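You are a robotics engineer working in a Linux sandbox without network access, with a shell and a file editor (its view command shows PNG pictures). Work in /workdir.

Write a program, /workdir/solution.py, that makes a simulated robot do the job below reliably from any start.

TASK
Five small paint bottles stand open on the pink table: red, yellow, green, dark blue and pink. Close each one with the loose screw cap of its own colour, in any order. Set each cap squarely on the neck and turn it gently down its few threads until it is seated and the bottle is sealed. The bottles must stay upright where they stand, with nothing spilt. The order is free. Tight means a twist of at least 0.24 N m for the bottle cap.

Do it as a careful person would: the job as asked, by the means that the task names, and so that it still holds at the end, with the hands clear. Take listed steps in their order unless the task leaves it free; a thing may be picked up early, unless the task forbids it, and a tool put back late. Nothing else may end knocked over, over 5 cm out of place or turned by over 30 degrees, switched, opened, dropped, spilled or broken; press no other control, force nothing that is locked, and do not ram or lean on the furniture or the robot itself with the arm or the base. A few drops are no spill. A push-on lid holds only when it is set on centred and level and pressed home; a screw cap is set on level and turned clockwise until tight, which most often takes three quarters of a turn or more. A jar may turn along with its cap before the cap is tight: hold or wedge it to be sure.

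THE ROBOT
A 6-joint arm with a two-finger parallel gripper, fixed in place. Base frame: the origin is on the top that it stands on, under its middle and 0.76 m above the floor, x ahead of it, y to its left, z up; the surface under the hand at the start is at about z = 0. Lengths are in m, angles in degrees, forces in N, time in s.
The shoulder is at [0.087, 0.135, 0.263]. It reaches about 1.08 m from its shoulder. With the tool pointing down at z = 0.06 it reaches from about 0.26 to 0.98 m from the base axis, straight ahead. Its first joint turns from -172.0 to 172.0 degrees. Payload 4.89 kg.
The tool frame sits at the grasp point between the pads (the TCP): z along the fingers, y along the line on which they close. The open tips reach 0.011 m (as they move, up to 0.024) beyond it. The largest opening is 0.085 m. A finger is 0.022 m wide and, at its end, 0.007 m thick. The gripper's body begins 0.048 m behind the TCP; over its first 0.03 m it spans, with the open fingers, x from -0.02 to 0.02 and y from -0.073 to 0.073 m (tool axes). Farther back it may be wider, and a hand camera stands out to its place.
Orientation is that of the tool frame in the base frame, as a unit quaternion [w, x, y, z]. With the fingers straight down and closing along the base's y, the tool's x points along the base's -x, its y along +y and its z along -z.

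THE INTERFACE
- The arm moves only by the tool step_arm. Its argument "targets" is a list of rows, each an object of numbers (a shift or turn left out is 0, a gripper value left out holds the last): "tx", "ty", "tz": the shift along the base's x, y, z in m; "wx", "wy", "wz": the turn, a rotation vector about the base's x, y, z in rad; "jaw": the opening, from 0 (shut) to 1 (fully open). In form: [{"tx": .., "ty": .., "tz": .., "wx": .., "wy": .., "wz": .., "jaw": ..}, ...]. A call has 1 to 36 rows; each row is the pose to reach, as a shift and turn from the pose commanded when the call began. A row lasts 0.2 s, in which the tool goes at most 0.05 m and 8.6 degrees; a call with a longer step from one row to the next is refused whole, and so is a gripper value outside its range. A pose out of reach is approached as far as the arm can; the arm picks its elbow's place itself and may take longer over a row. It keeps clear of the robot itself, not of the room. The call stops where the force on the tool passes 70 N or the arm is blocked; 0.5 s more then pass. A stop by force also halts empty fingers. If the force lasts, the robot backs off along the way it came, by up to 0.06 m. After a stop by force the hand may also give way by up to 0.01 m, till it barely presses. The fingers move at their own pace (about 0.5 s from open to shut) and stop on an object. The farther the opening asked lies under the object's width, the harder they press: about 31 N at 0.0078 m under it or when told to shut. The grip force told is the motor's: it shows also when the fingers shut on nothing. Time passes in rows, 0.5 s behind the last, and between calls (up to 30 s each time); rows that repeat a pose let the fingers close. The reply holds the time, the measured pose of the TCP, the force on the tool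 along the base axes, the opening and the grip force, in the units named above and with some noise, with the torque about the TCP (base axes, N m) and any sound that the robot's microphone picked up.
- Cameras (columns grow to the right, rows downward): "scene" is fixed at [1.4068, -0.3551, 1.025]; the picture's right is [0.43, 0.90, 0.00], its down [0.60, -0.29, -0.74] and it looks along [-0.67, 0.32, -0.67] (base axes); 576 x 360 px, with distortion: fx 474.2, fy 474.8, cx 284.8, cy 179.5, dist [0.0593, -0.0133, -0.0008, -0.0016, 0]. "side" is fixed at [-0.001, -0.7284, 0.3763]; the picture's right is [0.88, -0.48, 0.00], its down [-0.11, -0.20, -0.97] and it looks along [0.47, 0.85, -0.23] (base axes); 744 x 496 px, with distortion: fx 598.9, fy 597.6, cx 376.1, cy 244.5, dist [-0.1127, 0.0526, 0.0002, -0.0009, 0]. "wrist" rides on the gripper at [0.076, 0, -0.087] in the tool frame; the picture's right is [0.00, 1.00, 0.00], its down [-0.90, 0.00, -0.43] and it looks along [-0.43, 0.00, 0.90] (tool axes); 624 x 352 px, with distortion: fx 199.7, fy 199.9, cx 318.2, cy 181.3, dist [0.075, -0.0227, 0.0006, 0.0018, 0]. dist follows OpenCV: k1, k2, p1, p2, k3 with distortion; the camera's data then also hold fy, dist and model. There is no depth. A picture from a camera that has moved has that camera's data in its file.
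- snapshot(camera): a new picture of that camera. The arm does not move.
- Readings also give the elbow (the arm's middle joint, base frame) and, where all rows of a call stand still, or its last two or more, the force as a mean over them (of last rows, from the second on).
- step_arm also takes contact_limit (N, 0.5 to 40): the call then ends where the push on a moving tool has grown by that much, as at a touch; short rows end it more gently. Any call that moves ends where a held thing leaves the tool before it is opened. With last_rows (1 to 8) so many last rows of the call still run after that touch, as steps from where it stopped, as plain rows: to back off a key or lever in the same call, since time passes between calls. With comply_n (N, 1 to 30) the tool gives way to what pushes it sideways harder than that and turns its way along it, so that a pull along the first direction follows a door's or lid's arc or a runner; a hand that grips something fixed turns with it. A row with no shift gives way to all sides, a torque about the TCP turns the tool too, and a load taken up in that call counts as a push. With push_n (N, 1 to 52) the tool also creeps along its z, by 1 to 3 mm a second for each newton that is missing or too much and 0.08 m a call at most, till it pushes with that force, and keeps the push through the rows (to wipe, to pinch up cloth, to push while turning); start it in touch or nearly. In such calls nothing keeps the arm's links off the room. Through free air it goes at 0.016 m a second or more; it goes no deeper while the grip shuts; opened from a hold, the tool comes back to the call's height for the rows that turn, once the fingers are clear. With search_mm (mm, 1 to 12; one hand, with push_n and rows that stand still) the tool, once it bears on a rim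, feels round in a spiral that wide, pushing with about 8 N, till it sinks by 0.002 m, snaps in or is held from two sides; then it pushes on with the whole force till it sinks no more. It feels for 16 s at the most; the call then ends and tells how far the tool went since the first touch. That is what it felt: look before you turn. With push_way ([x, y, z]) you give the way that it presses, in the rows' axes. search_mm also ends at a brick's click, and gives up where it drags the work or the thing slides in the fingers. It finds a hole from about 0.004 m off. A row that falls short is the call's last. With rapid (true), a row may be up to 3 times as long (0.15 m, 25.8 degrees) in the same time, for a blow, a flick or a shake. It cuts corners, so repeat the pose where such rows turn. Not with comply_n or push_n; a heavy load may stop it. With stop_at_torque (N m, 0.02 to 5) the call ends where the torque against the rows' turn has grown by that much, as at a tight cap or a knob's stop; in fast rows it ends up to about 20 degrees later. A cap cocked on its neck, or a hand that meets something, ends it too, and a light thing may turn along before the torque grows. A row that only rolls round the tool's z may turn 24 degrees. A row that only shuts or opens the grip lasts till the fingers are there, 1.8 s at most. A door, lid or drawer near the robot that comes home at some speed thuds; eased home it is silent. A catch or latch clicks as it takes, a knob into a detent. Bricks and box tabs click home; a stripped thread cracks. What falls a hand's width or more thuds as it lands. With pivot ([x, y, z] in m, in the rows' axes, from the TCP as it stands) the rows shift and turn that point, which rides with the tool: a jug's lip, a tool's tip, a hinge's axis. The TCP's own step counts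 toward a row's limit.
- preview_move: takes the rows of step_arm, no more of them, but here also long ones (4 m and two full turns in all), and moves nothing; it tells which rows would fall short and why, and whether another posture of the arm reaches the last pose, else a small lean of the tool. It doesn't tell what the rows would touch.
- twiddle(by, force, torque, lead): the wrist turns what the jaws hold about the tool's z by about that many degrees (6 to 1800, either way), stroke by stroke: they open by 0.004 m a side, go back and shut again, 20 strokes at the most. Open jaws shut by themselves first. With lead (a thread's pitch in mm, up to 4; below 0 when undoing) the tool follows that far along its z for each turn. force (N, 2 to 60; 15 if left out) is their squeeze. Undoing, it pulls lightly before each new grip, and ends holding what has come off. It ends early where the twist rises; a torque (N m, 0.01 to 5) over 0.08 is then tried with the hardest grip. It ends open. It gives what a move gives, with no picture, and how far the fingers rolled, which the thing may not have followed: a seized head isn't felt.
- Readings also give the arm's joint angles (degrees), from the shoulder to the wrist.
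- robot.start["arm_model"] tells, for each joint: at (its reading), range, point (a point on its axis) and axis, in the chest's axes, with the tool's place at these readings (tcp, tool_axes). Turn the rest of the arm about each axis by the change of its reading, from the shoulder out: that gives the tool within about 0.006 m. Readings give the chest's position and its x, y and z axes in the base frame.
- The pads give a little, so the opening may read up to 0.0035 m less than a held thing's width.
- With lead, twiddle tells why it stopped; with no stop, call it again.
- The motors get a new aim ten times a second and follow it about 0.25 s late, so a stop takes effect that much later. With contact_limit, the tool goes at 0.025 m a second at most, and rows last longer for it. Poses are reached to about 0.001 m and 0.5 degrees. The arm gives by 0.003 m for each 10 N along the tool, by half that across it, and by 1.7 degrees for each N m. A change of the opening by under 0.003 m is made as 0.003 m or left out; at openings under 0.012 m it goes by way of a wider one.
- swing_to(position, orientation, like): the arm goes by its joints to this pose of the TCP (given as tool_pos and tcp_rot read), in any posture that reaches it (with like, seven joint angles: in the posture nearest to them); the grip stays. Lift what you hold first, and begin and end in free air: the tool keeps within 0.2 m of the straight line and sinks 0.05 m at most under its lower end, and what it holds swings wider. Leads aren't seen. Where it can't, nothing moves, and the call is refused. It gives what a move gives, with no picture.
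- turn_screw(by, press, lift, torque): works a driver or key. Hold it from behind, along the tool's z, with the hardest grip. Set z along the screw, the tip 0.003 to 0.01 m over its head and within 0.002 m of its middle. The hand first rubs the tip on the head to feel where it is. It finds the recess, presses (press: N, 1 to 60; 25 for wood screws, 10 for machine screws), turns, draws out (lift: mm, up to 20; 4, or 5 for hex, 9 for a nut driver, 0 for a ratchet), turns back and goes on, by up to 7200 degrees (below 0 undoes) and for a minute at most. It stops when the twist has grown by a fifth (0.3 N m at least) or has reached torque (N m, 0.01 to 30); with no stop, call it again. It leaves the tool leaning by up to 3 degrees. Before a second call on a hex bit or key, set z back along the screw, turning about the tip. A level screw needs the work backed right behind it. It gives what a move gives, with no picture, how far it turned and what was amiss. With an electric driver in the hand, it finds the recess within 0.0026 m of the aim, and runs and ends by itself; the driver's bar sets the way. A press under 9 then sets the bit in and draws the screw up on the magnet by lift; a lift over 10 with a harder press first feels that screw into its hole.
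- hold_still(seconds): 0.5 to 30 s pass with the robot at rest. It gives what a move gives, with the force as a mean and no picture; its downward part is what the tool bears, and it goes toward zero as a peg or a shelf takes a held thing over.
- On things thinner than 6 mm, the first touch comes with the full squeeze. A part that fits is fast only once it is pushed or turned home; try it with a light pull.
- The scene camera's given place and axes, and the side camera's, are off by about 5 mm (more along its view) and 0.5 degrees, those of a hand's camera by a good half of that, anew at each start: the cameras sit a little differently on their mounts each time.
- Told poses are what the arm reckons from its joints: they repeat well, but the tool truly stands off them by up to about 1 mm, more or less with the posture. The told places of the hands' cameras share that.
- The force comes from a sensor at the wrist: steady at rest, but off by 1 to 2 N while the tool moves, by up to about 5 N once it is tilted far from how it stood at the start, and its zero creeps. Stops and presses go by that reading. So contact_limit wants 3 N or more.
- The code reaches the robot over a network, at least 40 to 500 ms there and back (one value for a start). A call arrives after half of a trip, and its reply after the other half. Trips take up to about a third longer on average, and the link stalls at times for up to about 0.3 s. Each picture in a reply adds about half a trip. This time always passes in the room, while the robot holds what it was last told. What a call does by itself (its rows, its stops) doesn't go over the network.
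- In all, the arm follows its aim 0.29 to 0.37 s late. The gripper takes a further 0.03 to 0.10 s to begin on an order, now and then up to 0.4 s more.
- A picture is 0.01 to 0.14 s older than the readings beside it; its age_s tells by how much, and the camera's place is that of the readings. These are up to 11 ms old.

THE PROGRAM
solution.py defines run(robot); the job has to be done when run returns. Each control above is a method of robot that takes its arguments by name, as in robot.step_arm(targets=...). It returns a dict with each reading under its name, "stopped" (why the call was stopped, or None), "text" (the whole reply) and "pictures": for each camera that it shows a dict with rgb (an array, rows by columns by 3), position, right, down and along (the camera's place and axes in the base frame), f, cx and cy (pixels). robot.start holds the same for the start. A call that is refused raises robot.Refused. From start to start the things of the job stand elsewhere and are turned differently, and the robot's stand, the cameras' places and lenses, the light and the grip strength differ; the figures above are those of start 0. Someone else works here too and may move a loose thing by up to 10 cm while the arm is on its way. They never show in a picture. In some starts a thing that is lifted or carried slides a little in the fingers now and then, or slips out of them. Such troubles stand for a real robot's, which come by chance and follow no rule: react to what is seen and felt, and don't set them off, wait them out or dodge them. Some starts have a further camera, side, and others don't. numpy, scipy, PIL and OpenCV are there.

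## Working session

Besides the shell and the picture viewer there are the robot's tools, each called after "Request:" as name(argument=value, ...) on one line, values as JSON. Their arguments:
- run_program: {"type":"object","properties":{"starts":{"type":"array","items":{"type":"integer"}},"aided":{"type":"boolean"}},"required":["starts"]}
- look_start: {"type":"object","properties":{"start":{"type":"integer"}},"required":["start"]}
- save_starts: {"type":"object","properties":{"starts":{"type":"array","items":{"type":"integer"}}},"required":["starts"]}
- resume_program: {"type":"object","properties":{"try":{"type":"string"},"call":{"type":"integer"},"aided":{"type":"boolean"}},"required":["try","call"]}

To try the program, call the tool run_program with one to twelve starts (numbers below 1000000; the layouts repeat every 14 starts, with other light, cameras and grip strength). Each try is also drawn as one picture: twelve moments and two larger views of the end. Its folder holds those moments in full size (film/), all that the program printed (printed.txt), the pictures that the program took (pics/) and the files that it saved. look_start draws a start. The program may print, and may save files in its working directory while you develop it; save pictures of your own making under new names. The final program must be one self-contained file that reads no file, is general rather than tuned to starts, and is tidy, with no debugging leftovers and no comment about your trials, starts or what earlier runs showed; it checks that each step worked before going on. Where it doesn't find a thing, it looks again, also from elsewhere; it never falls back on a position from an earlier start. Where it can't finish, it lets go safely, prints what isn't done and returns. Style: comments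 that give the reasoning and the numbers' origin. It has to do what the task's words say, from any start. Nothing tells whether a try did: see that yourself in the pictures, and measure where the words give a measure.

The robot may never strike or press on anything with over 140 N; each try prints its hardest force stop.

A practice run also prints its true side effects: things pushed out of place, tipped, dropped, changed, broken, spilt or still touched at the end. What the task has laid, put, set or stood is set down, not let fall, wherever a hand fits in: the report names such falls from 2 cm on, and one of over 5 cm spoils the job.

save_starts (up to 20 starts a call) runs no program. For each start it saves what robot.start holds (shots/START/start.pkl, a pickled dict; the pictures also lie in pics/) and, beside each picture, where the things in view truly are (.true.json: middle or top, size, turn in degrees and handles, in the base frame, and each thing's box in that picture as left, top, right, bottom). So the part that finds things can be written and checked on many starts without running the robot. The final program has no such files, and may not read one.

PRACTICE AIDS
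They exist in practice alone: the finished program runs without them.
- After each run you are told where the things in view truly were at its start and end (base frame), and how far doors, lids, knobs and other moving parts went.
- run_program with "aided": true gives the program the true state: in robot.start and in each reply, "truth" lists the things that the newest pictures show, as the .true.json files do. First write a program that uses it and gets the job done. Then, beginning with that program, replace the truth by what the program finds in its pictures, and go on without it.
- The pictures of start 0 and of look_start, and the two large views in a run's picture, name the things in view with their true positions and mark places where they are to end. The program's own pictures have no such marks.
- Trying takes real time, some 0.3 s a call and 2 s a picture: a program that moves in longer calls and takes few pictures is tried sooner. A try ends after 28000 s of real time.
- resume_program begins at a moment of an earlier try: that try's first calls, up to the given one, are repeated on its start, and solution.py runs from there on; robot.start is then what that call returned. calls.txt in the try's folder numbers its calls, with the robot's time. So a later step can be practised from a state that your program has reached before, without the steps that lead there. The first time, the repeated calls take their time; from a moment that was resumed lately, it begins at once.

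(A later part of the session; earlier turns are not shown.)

Request:
run_program(starts=[108,109,110,111,112,113,114,115,116,117,118,119])

```text
start 108: the program ran to its end; ended at 1003 s after 526 calls; force stops 0; side effects: none; picture: runs/036_start108/film.png
truly, at the start (base frame, m): bottle of green watercolour middle [0.544, -0.124, 0.055], turned -168.0 degrees; bottle of red watercolour middle [0.462, -0.18, 0.055], turned -4.0 degrees; bottle of yellow watercolour middle [0.348, -0.248, 0.055], turned 168.0 degrees; bottle of dark blue watercolour middle [0.305, -0.417, 0.055], turned -103.0 degrees; bottle of pink watercolour middle [0.906, 0.133, 0.055], turned -39.0 degrees; scalloped card middle [0.37, 0.075, 0.001], turned 20.0 degrees; green-hub syringe middle [0.69, 0.221, 0.005], turned -49.0 degrees; yellow-hub syringe middle [0.668, 0.25, 0.005], turned -42.0 degrees; bottle cap middle [0.693, -0.057, 0.008], turned 45.0 degrees; green-hub syringe plunger middle [0.714, 0.242, 0.006], slid to -0.0 (shut 0.0, open 0.053); blank scalloped card middle [0.596, 0.316, 0.001], turned -155.0 degrees; yellow-hub syringe plunger middle [0.706, 0.293, 0.007], slid to 0.0255 (shut 0.0, open 0.053); bottle cap middle [0.799, 0.049, 0.008], turned 45.0 degrees; bottle cap middle [0.587, -0.163, 0.008], turned 45.0 degrees; spare paper cup middle [0.481, 0.375, 0.029], turned 65.0 degrees; stacked paper cup middle [0.231, -0.005, 0.025], turned 169.0 degrees
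truly, at the end (base frame, m): bottle of green watercolour middle [0.545, -0.124, 0.055], turned 167.0 degrees; bottle of red watercolour middle [0.463, -0.178, 0.055], turned -22.0 degrees; bottle of yellow watercolour middle [0.348, -0.245, 0.055], turned 151.0 degrees; bottle of dark blue watercolour middle [0.305, -0.416, 0.055], turned -128.0 degrees; bottle of pink watercolour middle [0.906, 0.134, 0.055], turned -56.0 degrees; bottle cap middle [0.906, 0.134, 0.106], turned 128.0 degrees; green-hub syringe plunger middle [0.714, 0.242, 0.006], slid to -0.0 (shut 0.0, open 0.053); green-hub syringe middle [0.69, 0.221, 0.005], turned -49.0 degrees; yellow-hub syringe plunger middle [0.706, 0.293, 0.007], slid to 0.0255 (shut 0.0, open 0.053); yellow-hub syringe middle [0.668, 0.25, 0.005], turned -42.0 degrees; sponge middle [0.799, 0.417, 0.016]; blank scalloped card middle [0.596, 0.316, 0.001], turned -155.0 degrees; bottle cap middle [0.545, -0.124, 0.106], turned 94.0 degrees
truly, parts that move: green-hub syringe plunger slides from 0 (shut) to 53 (open) mm: -0 at the start, -0 to -0 on the way, -0 at the end; yellow-hub syringe plunger slides from 0 (shut) to 53 (open) mm: 25.5 at the start, 25.5 to 25.5 on the way, 25.5 at the end; blue-hub syringe plunger slides from 0 (shut) to 53 (open) mm: 30.6 at the start, 30.6 to 30.6 on the way, 30.6 at the end; turntable plate turns from 0 (shut) to 360 (open) degrees: -0 at the start, -0 to -0 on the way, -0 at the end
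The dark blue bottle is closed, with a twist of 0.30 N m.
The red bottle is closed, with a twist of 0.27 N m.
The yellow bottle is closed, with a twist of 0.28 N m.
The green bottle is closed, with a twist of 0.28 N m.
The pink bottle is closed, with a twist of 0.34 N m.

start 109: the program ran to its end; ended at 846 s after 467 calls; force stops 0; side effects: none; picture: runs/036_start109/film.png
truly, at the start (base frame, m): bottle of green watercolour middle [0.78, 0.165, 0.055], turned -141.0 degrees; bottle of red watercolour middle [0.605, -0.234, 0.055], turned -89.0 degrees; bottle of yellow watercolour middle [0.786, -0.059, 0.055], turned 77.0 degrees; bottle of dark blue watercolour middle [0.31, -0.479, 0.055], turned 155.0 degrees; bottle of pink watercolour middle [0.601, 0.139, 0.055], turned 6.0 degrees; needle guard middle [0.677, 0.257, 0.005], turned -42.0 degrees; green-hub syringe middle [0.725, 0.257, 0.005], turned -49.0 degrees; yellow-hub syringe middle [0.703, 0.286, 0.005], turned -42.0 degrees; green-hub syringe plunger middle [0.749, 0.277, 0.006], slid to -0.0 (shut 0.0, open 0.053); blank scalloped card middle [0.632, 0.352, 0.001], turned -155.0 degrees; yellow-hub syringe plunger middle [0.741, 0.328, 0.007], slid to 0.0255 (shut 0.0, open 0.053); bottle cap middle [0.728, -0.021, 0.008], turned 45.0 degrees; bottle cap middle [0.834, 0.085, 0.008], turned 45.0 degrees; scalloped card middle [0.405, 0.111, 0.001], turned 20.0 degrees; spare paper cup middle [0.516, 0.41, 0.029], turned 65.0 degrees; lab beaker middle [0.605, 0.499, 0.048], turned 75.0 degrees
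truly, at the end (base frame, m): bottle of green watercolour middle [0.778, 0.166, 0.055], turned -156.0 degrees; bottle of red watercolour middle [0.605, -0.232, 0.055], turned -103.0 degrees; bottle of yellow watercolour middle [0.786, -0.058, 0.055], turned 65.0 degrees; bottle of dark blue watercolour middle [0.31, -0.477, 0.055], turned 145.0 degrees; bottle of pink watercolour middle [0.602, 0.139, 0.055], turned -14.0 degrees; bottle cap middle [0.602, 0.139, 0.106], turned 119.0 degrees; bottle cap middle [0.778, 0.166, 0.106], turned -48.0 degrees; scalloped card middle [0.405, 0.111, 0.001], turned 20.0 degrees; needle guard middle [0.677, 0.257, 0.005], turned -42.0 degrees; blank scalloped card middle [0.632, 0.352, 0.001], turned -155.0 degrees; spare paper cup middle [0.516, 0.41, 0.029], turned 65.0 degrees; yellow-hub syringe middle [0.703, 0.286, 0.005], turned -42.0 degrees; green-hub syringe middle [0.725, 0.257, 0.005], turned -49.0 degrees; green-hub syringe plunger middle [0.749, 0.277, 0.006], slid to -0.0 (shut 0.0, open 0.053); bottle cap middle [0.786, -0.058, 0.106], turned -33.0 degrees; yellow-hub syringe plunger middle [0.741, 0.328, 0.007], slid to 0.0255 (shut 0.0, open 0.053)
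truly, parts that move: green-hub syringe plunger slides from 0 (shut) to 53 (open) mm: -0 at the start, -0 to -0 on the way, -0 at the end; yellow-hub syringe plunger slides from 0 (shut) to 53 (open) mm: 25.5 at the start, 25.5 to 25.5 on the way, 25.5 at the end; blue-hub syringe plunger slides from 0 (shut) to 53 (open) mm: 30.6 at the start, 30.6 to 30.6 on the way, 30.6 at the end; turntable plate turns from 0 (shut) to 360 (open) degrees: -0 at the start, -0 to -0 on the way, -0 at the end
The dark blue bottle is closed, with a twist of 0.27 N m.
The red bottle is closed, with a twist of 0.33 N m.
The yellow bottle is closed, with a twist of 0.32 N m.
The green bottle is closed, with a twist of 0.29 N m.
The pink bottle is closed, with a twist of 0.34 N m.

start 110: the program ran to its end; ended at 1121 s after 652 calls; force stops 0; side effects: none; picture: runs/036_start110/film.png
truly, at the start (base frame, m): bottle of green watercolour middle [0.524, 0.214, 0.055], turned -30.0 degrees; bottle of red watercolour middle [0.514, -0.121, 0.055], turned 125.0 degrees; bottle of yellow watercolour middle [0.443, -0.25, 0.055], turned -65.0 degrees; bottle of dark blue watercolour middle [0.287, -0.371, 0.055], turned -21.0 degrees; bottle of pink watercolour middle [0.915, 0.294, 0.055], turned -10.0 degrees; bottle cap middle [0.516, -0.233, 0.008], turned 45.0 degrees; bottle cap middle [0.41, -0.339, 0.008], turned 45.0 degrees; bottle cap middle [0.622, -0.127, 0.008], turned 45.0 degrees; blue-hub syringe middle [0.227, -0.199, 0.005], turned 149.0 degrees; blue-hub syringe plunger middle [0.195, -0.253, 0.007], slid to 0.0306 (shut 0.0, open 0.053); innermost cup of the lying stack middle [0.26, -0.002, 0.03], turned -13.0 degrees; stacked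 paper cup middle [0.261, 0.003, 0.029], turned 175.0 degrees; stacked paper cup middle [0.262, 0.009, 0.028], turned 154.0 degrees; stacked paper cup middle [0.263, 0.014, 0.027], turned -20.0 degrees; stacked paper cup middle [0.264, 0.02, 0.027], turned -5.0 degrees
truly, at the end (base frame, m): bottle of green watercolour middle [0.524, 0.215, 0.055], turned -36.0 degrees; bottle of red watercolour middle [0.513, -0.12, 0.055], turned 112.0 degrees; bottle of yellow watercolour middle [0.444, -0.251, 0.055], turned -75.0 degrees; bottle of dark blue watercolour middle [0.287, -0.371, 0.055], turned -31.0 degrees; bottle of pink watercolour middle [0.914, 0.293, 0.055], turned -16.0 degrees; bottle cap middle [0.914, 0.293, 0.106], turned -2.0 degrees; needle guard middle [0.847, 0.382, 0.003], turned 115.0 degrees; green-hub syringe plunger middle [0.749, 0.277, 0.006], slid to -0.0 (shut 0.0, open 0.053); yellow-hub syringe plunger middle [0.741, 0.328, 0.007], slid to 0.0255 (shut 0.0, open 0.053); green-hub syringe middle [0.725, 0.257, 0.005], turned -49.0 degrees; yellow-hub syringe middle [0.703, 0.286, 0.005], turned -42.0 degrees; sponge middle [0.834, 0.453, 0.016]; needle guard middle [0.677, 0.257, 0.005], turned -42.0 degrees; blank scalloped card middle [0.632, 0.352, 0.001], turned -155.0 degrees; bottle cap middle [0.524, 0.215, 0.106], turned 152.0 degrees; bowl middle [0.742, 0.566, 0.026], turned 45.0 degrees
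truly, parts that move: blue-hub syringe plunger slides from 0 (shut) to 53 (open) mm: 30.6 at the start, 30.6 to 30.6 on the way, 30.6 at the end; turntable plate turns from 0 (shut) to 360 (open) degrees: -0 at the start, -0 to -0 on the way, -0 at the end; green-hub syringe plunger slides from 0 (shut) to 53 (open) mm: -0 at the start, -0 to -0 on the way, -0 at the end; yellow-hub syringe plunger slides from 0 (shut) to 53 (open) mm: 25.5 at the start, 25.5 to 25.5 on the way, 25.5 at the end
The dark blue bottle is closed, with a twist of 0.29 N m.
The red bottle is closed, with a twist of 0.34 N m.
The yellow bottle is closed, with a twist of 0.28 N m.
The green bottle is closed, with a twist of 0.35 N m.
Setback at the pink bottle: the cap slipped out.
The pink bottle is closed, with a twist of 0.31 N m.

start 111: the program ran to its end; ended at 801 s after 482 calls; force stops 0; side effects: none; picture: runs/036_start111/film.png
truly, at the start (base frame, m): bottle of green watercolour middle [0.852, 0.182, 0.055], turned -7.0 degrees; bottle of red watercolour middle [0.353, -0.29, 0.055], turned 22.0 degrees; bottle of yellow watercolour middle [0.537, -0.106, 0.055], turned 21.0 degrees; bottle of dark blue watercolour middle [0.261, -0.47, 0.055], turned 123.0 degrees; bottle of pink watercolour middle [0.975, 0.139, 0.055], turned 29.0 degrees; scalloped card middle [0.44, 0.075, 0.001], turned 20.0 degrees; spare paper cup middle [0.552, 0.375, 0.029], turned 65.0 degrees; blank scalloped card middle [0.667, 0.316, 0.001], turned -155.0 degrees; stacked paper cup middle [0.302, -0.005, 0.025], turned 169.0 degrees; stacked paper cup middle [0.301, -0.01, 0.026], turned -159.0 degrees; yellow-hub syringe middle [0.738, 0.25, 0.005], turned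 -42.0 degrees; stacked paper cup middle [0.3, -0.016, 0.027], turned -5.0 degrees; stacked paper cup middle [0.299, -0.021, 0.027], turned -20.0 degrees; green-hub syringe middle [0.76, 0.221, 0.005], turned -49.0 degrees; stacked paper cup middle [0.298, -0.027, 0.028], turned 154.0 degrees; stacked paper cup middle [0.297, -0.032, 0.029], turned 175.0 degrees
truly, at the end (base frame, m): bottle of green watercolour middle [0.854, 0.182, 0.055], turned -21.0 degrees; bottle of red watercolour middle [0.355, -0.287, 0.055], turned 3.0 degrees; bottle of yellow watercolour middle [0.536, -0.105, 0.055], turned 1.0 degrees; bottle of dark blue watercolour middle [0.262, -0.469, 0.055], turned 112.0 degrees; bottle of pink watercolour middle [0.979, 0.142, 0.055], turned 11.0 degrees; bottle cap middle [0.854, 0.182, 0.106], turned 140.0 degrees; bottle cap middle [0.979, 0.142, 0.106], turned 124.0 degrees; green-hub syringe plunger middle [0.784, 0.242, 0.006], slid to -0.0 (shut 0.0, open 0.053); green-hub syringe middle [0.76, 0.221, 0.005], turned -49.0 degrees; yellow-hub syringe plunger middle [0.777, 0.293, 0.007], slid to 0.0255 (shut 0.0, open 0.053); yellow-hub syringe middle [0.738, 0.25, 0.005], turned -42.0 degrees; sponge middle [0.87, 0.417, 0.016]; blank scalloped card middle [0.667, 0.316, 0.001], turned -155.0 degrees
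truly, parts that move: blue-hub syringe plunger slides from 0 (shut) to 53 (open) mm: 30.6 at the start, 30.6 to 30.6 on the way, 30.6 at the end; turntable plate turns from 0 (shut) to 360 (open) degrees: -0 at the start, -0 to -0 on the way, -0 at the end; green-hub syringe plunger slides from 0 (shut) to 53 (open) mm: -0 at the start, -0 to -0 on the way, -0 at the end; yellow-hub syringe plunger slides from 0 (shut) to 53 (open) mm: 25.5 at the start, 25.5 to 25.5 on the way, 25.5 at the end
The dark blue bottle is closed, with a twist of 0.28 N m.
The red bottle is closed, with a twist of 0.32 N m.
The yellow bottle is closed, with a twist of 0.29 N m.
The green bottle is closed, with a twist of 0.28 N m.
The pink bottle is closed, with a twist of 0.28 N m.

start 112: the program ran to its end; ended at 1066 s after 599 calls; force stops 0; side effects: none; picture: runs/036_start112/film.png
truly, at the start (base frame, m): bottle of green watercolour middle [0.665, -0.165, 0.055], turned -72.0 degrees; bottle of red watercolour middle [0.516, -0.028, 0.055], turned -11.0 degrees; bottle of yellow watercolour middle [0.619, -0.016, 0.055], turned 68.0 degrees; bottle of dark blue watercolour middle [0.317, -0.125, 0.055], turned -22.0 degrees; bottle of pink watercolour middle [0.868, 0.156, 0.055], turned -159.0 degrees; bottle cap middle [0.41, -0.339, 0.008], turned 45.0 degrees; bottle cap middle [0.516, -0.233, 0.008], turned 45.0 degrees; blue-hub syringe plunger middle [0.195, -0.253, 0.007], slid to 0.0306 (shut 0.0, open 0.053); blue-hub syringe middle [0.227, -0.199, 0.005], turned 149.0 degrees; bottle cap middle [0.622, -0.127, 0.008], turned 45.0 degrees; needle guard middle [0.129, -0.272, 0.003], turned 115.0 degrees
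truly, at the end (base frame, m): bottle of green watercolour middle [0.665, -0.168, 0.055], turned -88.0 degrees; bottle of red watercolour middle [0.516, -0.028, 0.055], turned -21.0 degrees; bottle of yellow watercolour middle [0.619, -0.017, 0.055], turned 52.0 degrees; bottle of dark blue watercolour middle [0.319, -0.126, 0.055], turned -32.0 degrees; bottle of pink watercolour middle [0.87, 0.156, 0.055], turned -175.0 degrees; bottle cap middle [0.87, 0.156, 0.106], turned -147.0 degrees; green-hub syringe middle [0.725, 0.257, 0.005], turned -49.0 degrees; green-hub syringe plunger middle [0.749, 0.277, 0.006], slid to -0.0 (shut 0.0, open 0.053); needle guard middle [0.677, 0.257, 0.005], turned -42.0 degrees; yellow-hub syringe middle [0.703, 0.286, 0.005], turned -42.0 degrees; bottle cap middle [0.619, -0.017, 0.106], turned -60.0 degrees; yellow-hub syringe plunger middle [0.741, 0.328, 0.007], slid to 0.0255 (shut 0.0, open 0.053); needle guard middle [0.847, 0.382, 0.003], turned 115.0 degrees; blank scalloped card middle [0.632, 0.352, 0.001], turned -155.0 degrees; sponge middle [0.834, 0.453, 0.016]; bottle cap middle [0.516, -0.028, 0.106], turned 147.0 degrees
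truly, parts that move: blue-hub syringe plunger slides from 0 (shut) to 53 (open) mm: 30.6 at the start, 30.6 to 30.6 on the way, 30.6 at the end; turntable plate turns from 0 (shut) to 360 (open) degrees: -0 at the start, -0 to -0 on the way, -0 at the end; green-hub syringe plunger slides from 0 (shut) to 53 (open) mm: -0 at the start, -0 to -0 on the way, -0 at the end; yellow-hub syringe plunger slides from 0 (shut) to 53 (open) mm: 25.5 at the start, 25.5 to 25.5 on the way, 25.5 at the end
The dark blue bottle is closed, with a twist of 0.35 N m.
The red bottle is closed, with a twist of 0.33 N m.
The yellow bottle is closed, with a twist of 0.27 N m.
The green bottle is closed, with a twist of 0.27 N m.
The pink bottle is closed, with a twist of 0.28 N m.

start 113: the program ran to its end; ended at 855 s after 488 calls; force stops 0; side effects: none; picture: runs/036_start113/film.png
truly, at the start (base frame, m): bottle of green watercolour middle [0.479, 0.008, 0.055], turned 85.0 degrees; bottle of red watercolour middle [0.325, -0.199, 0.055], turned -90.0 degrees; bottle of yellow watercolour middle [0.492, -0.089, 0.055], turned -126.0 degrees; bottle of dark blue watercolour middle [0.246, -0.355, 0.055], turned 153.0 degrees; bottle of pink watercolour middle [0.933, 0.18, 0.055], turned -160.0 degrees; bottle cap middle [0.375, -0.375, 0.008], turned 45.0 degrees; bottle cap middle [0.481, -0.269, 0.008], turned 45.0 degrees; bottle cap middle [0.587, -0.163, 0.008], turned 45.0 degrees; blue-hub syringe middle [0.191, -0.235, 0.005], turned 149.0 degrees; blue-hub syringe plunger middle [0.159, -0.288, 0.007], slid to 0.0306 (shut 0.0, open 0.053); needle guard middle [0.094, -0.307, 0.003], turned 115.0 degrees
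truly, at the end (base frame, m): bottle of green watercolour middle [0.485, 0.009, 0.055], turned 35.0 degrees; bottle of red watercolour middle [0.325, -0.194, 0.055], turned -122.0 degrees; bottle of yellow watercolour middle [0.492, -0.09, 0.055], turned -133.0 degrees; bottle of dark blue watercolour middle [0.248, -0.354, 0.055], turned 134.0 degrees; bottle of pink watercolour middle [0.933, 0.181, 0.055], turned -173.0 degrees; bottle cap middle [0.933, 0.181, 0.106], turned 132.0 degrees; green-hub syringe plunger middle [0.714, 0.242, 0.006], slid to -0.0 (shut 0.0, open 0.053); needle guard middle [0.811, 0.347, 0.003], turned 115.0 degrees; green-hub syringe middle [0.69, 0.221, 0.005], turned -49.0 degrees; yellow-hub syringe plunger middle [0.706, 0.293, 0.007], slid to 0.0255 (shut 0.0, open 0.053); yellow-hub syringe middle [0.668, 0.25, 0.005], turned -42.0 degrees; sponge middle [0.799, 0.417, 0.016]; blank scalloped card middle [0.596, 0.317, 0.001], turned -155.0 degrees; bowl middle [0.707, 0.53, 0.026], turned 45.0 degrees
truly, parts that move: blue-hub syringe plunger slides from 0 (shut) to 53 (open) mm: 30.6 at the start, 30.6 to 30.6 on the way, 30.6 at the end; turntable plate turns from 0 (shut) to 360 (open) degrees: -0 at the start, -0 to -0 on the way, -0 at the end; green-hub syringe plunger slides from 0 (shut) to 53 (open) mm: -0 at the start, -0 to -0 on the way, -0 at the end; yellow-hub syringe plunger slides from 0 (shut) to 53 (open) mm: 25.5 at the start, 25.5 to 25.5 on the way, 25.5 at the end
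The dark blue bottle is closed, with a twist of 0.28 N m.
The red bottle is closed, with a twist of 0.33 N m.
The yellow bottle is closed, with a twist of 0.33 N m.
The green bottle is closed, with a twist of 0.27 N m.
The pink bottle is closed, with a twist of 0.28 N m.

start 114: the program ran to its end; ended at 930 s after 512 calls; force stops 0; side effects: none; picture: runs/036_start114/film.png
truly, at the start (base frame, m): bottle of green watercolour middle [0.644, 0.193, 0.055], turned 102.0 degrees; bottle of red watercolour middle [0.472, -0.197, 0.055], turned -179.0 degrees; bottle of yellow watercolour middle [0.598, -0.304, 0.055], turned 113.0 degrees; bottle of dark blue watercolour middle [0.548, -0.155, 0.055], turned 158.0 degrees; bottle of pink watercolour middle [0.747, 0.007, 0.055], turned -161.0 degrees; bottle cap middle [0.551, -0.269, 0.008], turned 45.0 degrees; bottle cap middle [0.445, -0.375, 0.008], turned 45.0 degrees; bottle cap middle [0.658, -0.163, 0.008], turned 45.0 degrees; blue-hub syringe middle [0.262, -0.235, 0.005], turned 149.0 degrees; innermost cup of the lying stack middle [0.296, -0.037, 0.03], turned -13.0 degrees; stacked paper cup middle [0.297, -0.032, 0.029], turned 175.0 degrees; stacked paper cup middle [0.298, -0.027, 0.028], turned 154.0 degrees; stacked paper cup middle [0.299, -0.021, 0.027], turned -20.0 degrees; stacked paper cup middle [0.3, -0.016, 0.027], turned -5.0 degrees; stacked paper cup middle [0.301, -0.01, 0.026], turned -159.0 degrees; stacked paper cup middle [0.302, -0.005, 0.025], turned 169.0 degrees
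truly, at the end (base frame, m): bottle of green watercolour middle [0.646, 0.191, 0.055], turned 81.0 degrees; bottle of red watercolour middle [0.473, -0.199, 0.055], turned 164.0 degrees; bottle of yellow watercolour middle [0.601, -0.304, 0.055], turned 95.0 degrees; bottle of dark blue watercolour middle [0.551, -0.157, 0.055], turned 134.0 degrees; bottle of pink watercolour middle [0.747, 0.008, 0.055], turned -172.0 degrees; bottle cap middle [0.747, 0.008, 0.106], turned 122.0 degrees; bottle cap middle [0.646, 0.191, 0.106], turned 170.0 degrees; bottle cap middle [0.551, -0.157, 0.106], turned 148.0 degrees; needle guard middle [0.712, 0.221, 0.005], turned -42.0 degrees; green-hub syringe middle [0.76, 0.221, 0.005], turned -49.0 degrees; green-hub syringe plunger middle [0.784, 0.242, 0.006], slid to -0.0 (shut 0.0, open 0.053); yellow-hub syringe middle [0.738, 0.25, 0.005], turned -42.0 degrees; bottle cap middle [0.473, -0.199, 0.106], turned -122.0 degrees; scalloped card middle [0.44, 0.075, 0.001], turned 20.0 degrees; yellow-hub syringe plunger middle [0.777, 0.293, 0.007], slid to 0.0255 (shut 0.0, open 0.053); blank scalloped card middle [0.667, 0.316, 0.001], turned -155.0 degrees
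truly, parts that move: blue-hub syringe plunger slides from 0 (shut) to 53 (open) mm: 30.6 at the start, 30.6 to 30.6 on the way, 30.6 at the end; turntable plate turns from 0 (shut) to 360 (open) degrees: -0 at the start, -0 to -0 on the way, -0 at the end; green-hub syringe plunger slides from 0 (shut) to 53 (open) mm: -0 at the start, -0 to -0 on the way, -0 at the end; yellow-hub syringe plunger slides from 0 (shut) to 53 (open) mm: 25.5 at the start, 25.5 to 25.5 on the way, 25.5 at the end
The dark blue bottle is closed, with a twist of 0.27 N m.
The red bottle is closed, with a twist of 0.27 N m.
The yellow bottle is closed, with a twist of 0.32 N m.
The green bottle is closed, with a twist of 0.35 N m.
The pink bottle is closed, with a twist of 0.28 N m.

start 115: the program ran to its end; ended at 919 s after 462 calls; force stops 0; side effects: none; picture: runs/036_start115/film.png
truly, at the start (base frame, m): bottle of green watercolour middle [0.606, -0.234, 0.055], turned 158.0 degrees; bottle of red watercolour middle [0.467, -0.127, 0.055], turned -57.0 degrees; bottle of yellow watercolour middle [0.534, -0.074, 0.055], turned 142.0 degrees; bottle of dark blue watercolour middle [0.211, -0.472, 0.055], turned 117.0 degrees; bottle of pink watercolour middle [0.666, 0.105, 0.055], turned 17.0 degrees; bottle cap middle [0.375, -0.375, 0.008], turned 45.0 degrees; blue-hub syringe plunger middle [0.159, -0.288, 0.007], slid to 0.0306 (shut 0.0, open 0.053); blue-hub syringe middle [0.191, -0.235, 0.005], turned 149.0 degrees; needle guard middle [0.094, -0.307, 0.003], turned 115.0 degrees; cocktail stick middle [0.121, -0.192, 0.001], turned 145.0 degrees; bottle cap middle [0.481, -0.269, 0.008], turned 45.0 degrees; cocktail stick middle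 [0.096, -0.177, 0.001], turned 152.0 degrees; innermost cup of the lying stack middle [0.225, -0.037, 0.03], turned -13.0 degrees; stacked paper cup middle [0.226, -0.032, 0.029], turned 175.0 degrees
truly, at the end (base frame, m): bottle of green watercolour middle [0.606, -0.232, 0.055], turned 149.0 degrees; bottle of red watercolour middle [0.468, -0.123, 0.055], turned -79.0 degrees; bottle of yellow watercolour middle [0.535, -0.074, 0.055], turned 119.0 degrees; bottle of dark blue watercolour middle [0.21, -0.47, 0.055], turned 102.0 degrees; bottle of pink watercolour middle [0.667, 0.105, 0.055], turned -1.0 degrees; bottle cap middle [0.667, 0.105, 0.106], turned 122.0 degrees; bottle cap middle [0.535, -0.074, 0.106], turned -1.0 degrees; needle guard middle [0.641, 0.221, 0.005], turned -42.0 degrees; green-hub syringe middle [0.69, 0.221, 0.005], turned -49.0 degrees; yellow-hub syringe middle [0.668, 0.25, 0.005], turned -42.0 degrees; green-hub syringe plunger middle [0.714, 0.242, 0.006], slid to -0.0 (shut 0.0, open 0.053); bottle cap middle [0.468, -0.123, 0.106], turned 166.0 degrees; blank scalloped card middle [0.596, 0.317, 0.001], turned -155.0 degrees; yellow-hub syringe plunger middle [0.706, 0.293, 0.007], slid to 0.0255 (shut 0.0, open 0.053); scalloped card middle [0.37, 0.075, 0.001], turned 20.0 degrees; spare paper cup middle [0.481, 0.375, 0.029], turned 65.0 degrees
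truly, parts that move: blue-hub syringe plunger slides from 0 (shut) to 53 (open) mm: 30.6 at the start, 30.6 to 30.6 on the way, 30.6 at the end; turntable plate turns from 0 (shut) to 360 (open) degrees: -0 at the start, -0 to -0 on the way, -0 at the end; green-hub syringe plunger slides from 0 (shut) to 53 (open) mm: -0 at the start, -0 to -0 on the way, -0 at the end; yellow-hub syringe plunger slides from 0 (shut) to 53 (open) mm: 25.5 at the start, 25.5 to 25.5 on the way, 25.5 at the end
The dark blue bottle is closed, with a twist of 0.28 N m.
The red bottle is closed, with a twist of 0.33 N m.
The yellow bottle is closed, with a twist of 0.28 N m.
The green bottle is closed, with a twist of 0.28 N m.
The pink bottle is closed, with a twist of 0.29 N m.

start 116: the program ran to its end; ended at 954 s after 579 calls; force stops 0; side effects: none; picture: runs/036_start116/film.png
truly, at the start (base frame, m): bottle of green watercolour middle [0.551, -0.22, 0.055], turned 84.0 degrees; bottle of red watercolour middle [0.352, -0.14, 0.055], turned 85.0 degrees; bottle of yellow watercolour middle [0.529, -0.084, 0.055], turned -13.0 degrees; bottle of dark blue watercolour middle [0.132, -0.458, 0.055], turned -30.0 degrees; bottle of pink watercolour middle [0.641, 0.083, 0.055], turned -104.0 degrees; scalloped card middle [0.405, 0.04, 0.001], turned 20.0 degrees; stacked paper cup middle [0.266, -0.04, 0.025], turned 169.0 degrees; stacked paper cup middle [0.265, -0.046, 0.026], turned -159.0 degrees; stacked paper cup middle [0.264, -0.051, 0.027], turned -5.0 degrees; stacked paper cup middle [0.263, -0.057, 0.027], turned -20.0 degrees; stacked paper cup middle [0.262, -0.062, 0.028], turned 154.0 degrees; stacked paper cup middle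 [0.261, -0.067, 0.029], turned 175.0 degrees; innermost cup of the lying stack middle [0.26, -0.073, 0.03], turned -13.0 degrees; spare paper cup middle [0.516, 0.339, 0.029], turned 65.0 degrees; blank scalloped card middle [0.632, 0.281, 0.001], turned -155.0 degrees; bottle cap middle [0.728, -0.092, 0.008], turned 45.0 degrees
truly, at the end (base frame, m): bottle of green watercolour middle [0.55, -0.219, 0.055], turned 62.0 degrees; bottle of red watercolour middle [0.351, -0.137, 0.055], turned 63.0 degrees; bottle of yellow watercolour middle [0.527, -0.083, 0.055], turned -35.0 degrees; bottle of dark blue watercolour middle [0.132, -0.457, 0.055], turned -43.0 degrees; bottle of pink watercolour middle [0.642, 0.081, 0.055], turned -116.0 degrees; bottle cap middle [0.642, 0.081, 0.106], turned 127.0 degrees; bottle cap middle [0.527, -0.083, 0.106], turned 49.0 degrees; needle guard middle [0.677, 0.186, 0.005], turned -42.0 degrees; yellow-hub syringe middle [0.703, 0.215, 0.005], turned -42.0 degrees; blank scalloped card middle [0.632, 0.281, 0.001], turned -155.0 degrees; green-hub syringe middle [0.725, 0.186, 0.005], turned -49.0 degrees; scalloped card middle [0.405, 0.04, 0.001], turned 20.0 degrees; green-hub syringe plunger middle [0.749, 0.207, 0.006], slid to -0.0 (shut 0.0, open 0.053); spare paper cup middle [0.516, 0.339, 0.029], turned 65.0 degrees; yellow-hub syringe plunger middle [0.741, 0.257, 0.007], slid to 0.0255 (shut 0.0, open 0.053); bottle cap middle [0.55, -0.219, 0.106], turned 94.0 degrees
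truly, parts that move: blue-hub syringe plunger slides from 0 (shut) to 53 (open) mm: 30.6 at the start, 30.6 to 30.6 on the way, 30.6 at the end; turntable plate turns from 0 (shut) to 360 (open) degrees: -0 at the start, -0 to -0 on the way, -0 at the end; green-hub syringe plunger slides from 0 (shut) to 53 (open) mm: -0 at the start, -0 to -0 on the way, -0 at the end; yellow-hub syringe plunger slides from 0 (shut) to 53 (open) mm: 25.5 at the start, 25.5 to 25.5 on the way, 25.5 at the end
The dark blue bottle is closed, with a twist of 0.28 N m.
The red bottle is closed, with a twist of 0.29 N m.
The yellow bottle is closed, with a twist of 0.28 N m.
The green bottle is closed, with a twist of 0.27 N m.
The pink bottle is closed, with a twist of 0.28 N m.

start 117: the program ran to its end; ended at 803 s after 464 calls; force stops 0; side effects: none; picture: runs/036_start117/film.png
truly, at the start (base frame, m): bottle of green watercolour middle [0.486, -0.038, 0.055], turned 168.0 degrees; bottle of red watercolour middle [0.269, -0.28, 0.055], turned -164.0 degrees; bottle of yellow watercolour middle [0.598, -0.051, 0.055], turned -21.0 degrees; bottle of dark blue watercolour middle [0.335, -0.092, 0.055], turned 149.0 degrees; bottle of pink watercolour middle [0.881, 0.116, 0.055], turned 159.0 degrees; spare paper cup middle [0.481, 0.375, 0.029], turned 65.0 degrees; lab beaker middle [0.569, 0.463, 0.048], turned 75.0 degrees; blank scalloped card middle [0.596, 0.316, 0.001], turned -155.0 degrees; cup of pink water middle [0.439, 0.46, 0.029], turned -127.0 degrees; bottle cap middle [0.334, 0.515, 0.106], turned 41.0 degrees; needle guard middle [0.641, 0.221, 0.005], turned -42.0 degrees; yellow-hub syringe middle [0.668, 0.25, 0.005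], turned -42.0 degrees; yellow-hub syringe plunger middle [0.706, 0.293, 0.007], slid to 0.0255 (shut 0.0, open 0.053); cup of green water middle [0.361, 0.417, 0.029], turned -174.0 degrees; bottle cap middle [0.276, 0.467, 0.106], turned 33.0 degrees; green-hub syringe middle [0.69, 0.221, 0.005], turned -49.0 degrees
truly, at the end (base frame, m): bottle of green watercolour middle [0.484, -0.036, 0.055], turned 157.0 degrees; bottle of red watercolour middle [0.267, -0.277, 0.055], turned 175.0 degrees; bottle of yellow watercolour middle [0.595, -0.049, 0.055], turned -35.0 degrees; bottle of dark blue watercolour middle [0.334, -0.091, 0.055], turned 137.0 degrees; bottle of pink watercolour middle [0.879, 0.118, 0.055], turned 141.0 degrees; bottle cap middle [0.879, 0.118, 0.106], turned -162.0 degrees; green-hub syringe plunger middle [0.714, 0.242, 0.006], slid to -0.0 (shut 0.0, open 0.053); green-hub syringe middle [0.69, 0.221, 0.005], turned -49.0 degrees; yellow-hub syringe middle [0.668, 0.25, 0.005], turned -42.0 degrees; yellow-hub syringe plunger middle [0.706, 0.293, 0.007], slid to 0.0255 (shut 0.0, open 0.053); needle guard middle [0.641, 0.221, 0.005], turned -42.0 degrees; bottle cap middle [0.595, -0.049, 0.106], turned 133.0 degrees; needle guard middle [0.811, 0.347, 0.003], turned 115.0 degrees; sponge middle [0.799, 0.417, 0.016]; blank scalloped card middle [0.596, 0.316, 0.001], turned -155.0 degrees; bottle cap middle [0.484, -0.036, 0.106], turned 119.0 degrees
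truly, parts that move: yellow-hub syringe plunger slides from 0 (shut) to 53 (open) mm: 25.5 at the start, 25.5 to 25.5 on the way, 25.5 at the end; blue-hub syringe plunger slides from 0 (shut) to 53 (open) mm: 30.6 at the start, 30.6 to 30.6 on the way, 30.6 at the end; turntable plate turns from 0 (shut) to 360 (open) degrees: -0 at the start, -0 to -0 on the way, -0 at the end; green-hub syringe plunger slides from 0 (shut) to 53 (open) mm: -0 at the start, -0 to -0 on the way, -0 at the end
The dark blue bottle is closed, with a twist of 0.28 N m.
The red bottle is closed, with a twist of 0.27 N m.
The yellow bottle is closed, with a twist of 0.27 N m.
The green bottle is closed, with a twist of 0.28 N m.
The pink bottle is closed, with a twist of 0.27 N m.

start 118: the program ran to its end; ended at 794 s after 457 calls; force stops 0; side effects: none; picture: runs/036_start118/film.png
truly, at the start (base frame, m): bottle of green watercolour middle [0.74, 0.004, 0.055], turned 128.0 degrees; bottle of red watercolour middle [0.462, -0.189, 0.055], turned -142.0 degrees; bottle of yellow watercolour middle [0.384, -0.144, 0.055], turned -118.0 degrees; bottle of dark blue watercolour middle [0.148, -0.354, 0.055], turned -73.0 degrees; bottle of pink watercolour middle [0.583, 0.057, 0.055], turned 110.0 degrees; bottle cap middle [0.375, -0.375, 0.008], turned 45.0 degrees; bottle cap middle [0.481, -0.269, 0.008], turned 45.0 degrees; blue-hub syringe plunger middle [0.159, -0.288, 0.007], slid to 0.0306 (shut 0.0, open 0.053); blue-hub syringe middle [0.191, -0.235, 0.005], turned 149.0 degrees; bottle cap middle [0.587, -0.163, 0.008], turned 45.0 degrees
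truly, at the end (base frame, m): bottle of green watercolour middle [0.738, 0.004, 0.055], turned 119.0 degrees; bottle of red watercolour middle [0.461, -0.189, 0.055], turned -149.0 degrees; bottle of yellow watercolour middle [0.383, -0.143, 0.055], turned -126.0 degrees; bottle of dark blue watercolour middle [0.148, -0.353, 0.055], turned -81.0 degrees; bottle of pink watercolour middle [0.583, 0.056, 0.055], turned 102.0 degrees; bottle cap middle [0.583, 0.056, 0.106], turned 60.0 degrees; bottle cap middle [0.738, 0.004, 0.106], turned -147.0 degrees; scalloped card middle [0.37, 0.075, 0.001], turned 20.0 degrees; bottle cap middle [0.383, -0.143, 0.106], turned 172.0 degrees; bottle cap middle [0.461, -0.189, 0.106], turned 133.0 degrees; green-hub syringe middle [0.69, 0.221, 0.005], turned -49.0 degrees; yellow-hub syringe middle [0.668, 0.25, 0.005], turned -42.0 degrees; blank scalloped card middle [0.596, 0.317, 0.001], turned -155.0 degrees; green-hub syringe plunger middle [0.714, 0.242, 0.006], slid to -0.0 (shut 0.0, open 0.053); spare paper cup middle [0.481, 0.375, 0.029], turned 65.0 degrees; yellow-hub syringe plunger middle [0.706, 0.293, 0.007], slid to 0.0255 (shut 0.0, open 0.053)
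truly, parts that move: blue-hub syringe plunger slides from 0 (shut) to 53 (open) mm: 30.6 at the start, 30.6 to 30.6 on the way, 30.6 at the end; turntable plate turns from 0 (shut) to 360 (open) degrees: -0 at the start, -0 to -0 on the way, -0 at the end; green-hub syringe plunger slides from 0 (shut) to 53 (open) mm: -0 at the start, -0 to -0 on the way, -0 at the end; yellow-hub syringe plunger slides from 0 (shut) to 53 (open) mm: 25.5 at the start, 25.5 to 25.5 on the way, 25.5 at the end
The dark blue bottle is closed, with a twist of 0.27 N m.
The red bottle is closed, with a twist of 0.28 N m.
The yellow bottle is closed, with a twist of 0.27 N m.
The green bottle is closed, with a twist of 0.27 N m.
The pink bottle is closed, with a twist of 0.28 N m.

start 119: the program ran to its end; ended at 1222 s after 636 calls; force stops 0; side effects: none; picture: runs/036_start119/film.png
truly, at the start (base frame, m): bottle of green watercolour middle [0.602, 0.161, 0.055], turned 39.0 degrees; bottle of red watercolour middle [0.484, 0.009, 0.055], turned 91.0 degrees; bottle of yellow watercolour middle [0.654, 0.053, 0.055], turned -7.0 degrees; bottle of dark blue watercolour middle [0.197, -0.425, 0.055], turned -71.0 degrees; bottle of pink watercolour middle [0.646, -0.101, 0.055], turned -178.0 degrees; needle guard middle [0.641, 0.221, 0.005], turned -42.0 degrees; green-hub syringe middle [0.69, 0.221, 0.005], turned -49.0 degrees; yellow-hub syringe middle [0.668, 0.25, 0.005], turned -42.0 degrees; green-hub syringe plunger middle [0.714, 0.242, 0.006], slid to -0.0 (shut 0.0, open 0.053); bottle cap middle [0.693, -0.057, 0.008], turned 45.0 degrees; blank scalloped card middle [0.596, 0.316, 0.001], turned -155.0 degrees; bottle cap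 middle [0.799, 0.049, 0.008], turned 45.0 degrees; yellow-hub syringe plunger middle [0.706, 0.293, 0.007], slid to 0.0255 (shut 0.0, open 0.053); scalloped card middle [0.37, 0.075, 0.001], turned 20.0 degrees; bottle cap middle [0.587, -0.163, 0.008], turned 45.0 degrees; spare paper cup middle [0.481, 0.375, 0.029], turned 65.0 degrees
truly, at the end (base frame, m): bottle of green watercolour middle [0.601, 0.161, 0.055], turned 30.0 degrees; bottle of red watercolour middle [0.484, 0.009, 0.055], turned 83.0 degrees; bottle of yellow watercolour middle [0.655, 0.051, 0.055], turned -17.0 degrees; bottle of dark blue watercolour middle [0.197, -0.425, 0.055], turned -80.0 degrees; bottle of pink watercolour middle [0.646, -0.101, 0.055], turned 175.0 degrees; bottle cap middle [0.484, 0.009, 0.106], turned -86.0 degrees; bottle cap middle [0.601, 0.161, 0.106], turned 62.0 degrees; scalloped card middle [0.37, 0.075, 0.001], turned 20.0 degrees; bottle cap middle [0.655, 0.051, 0.106], turned -147.0 degrees; stacked paper cup middle [0.231, -0.005, 0.025], turned 169.0 degrees; stacked paper cup middle [0.23, -0.01, 0.026], turned -159.0 degrees; bottle cap middle [0.646, -0.101, 0.106], turned 113.0 degrees; stacked paper cup middle [0.229, -0.016, 0.027], turned -5.0 degrees; stacked paper cup middle [0.228, -0.021, 0.027], turned -20.0 degrees; stacked paper cup middle [0.227, -0.027, 0.028], turned 154.0 degrees; stacked paper cup middle [0.226, -0.032, 0.029], turned 175.0 degrees
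truly, parts that move: green-hub syringe plunger slides from 0 (shut) to 53 (open) mm: -0 at the start, -0 to -0 on the way, -0 at the end; yellow-hub syringe plunger slides from 0 (shut) to 53 (open) mm: 25.5 at the start, 25.5 to 25.5 on the way, 25.5 at the end; blue-hub syringe plunger slides from 0 (shut) to 53 (open) mm: 30.6 at the start, 30.6 to 30.6 on the way, 30.6 at the end; turntable plate turns from 0 (shut) to 360 (open) degrees: -0 at the start, -0 to -0 on the way, -0 at the end
The dark blue bottle is closed, with a twist of 0.28 N m.
Setback at the red bottle: a move was cut short (stopped in row 4: the held thing left the tool; the commanded pose is now the measured one).
The yellow bottle is closed, with a twist of 0.32 N m.
The green bottle is closed, with a twist of 0.35 N m.
The pink bottle is closed, with a twist of 0.28 N m.
The red bottle is closed, with a twist of 0.32 N m.
```

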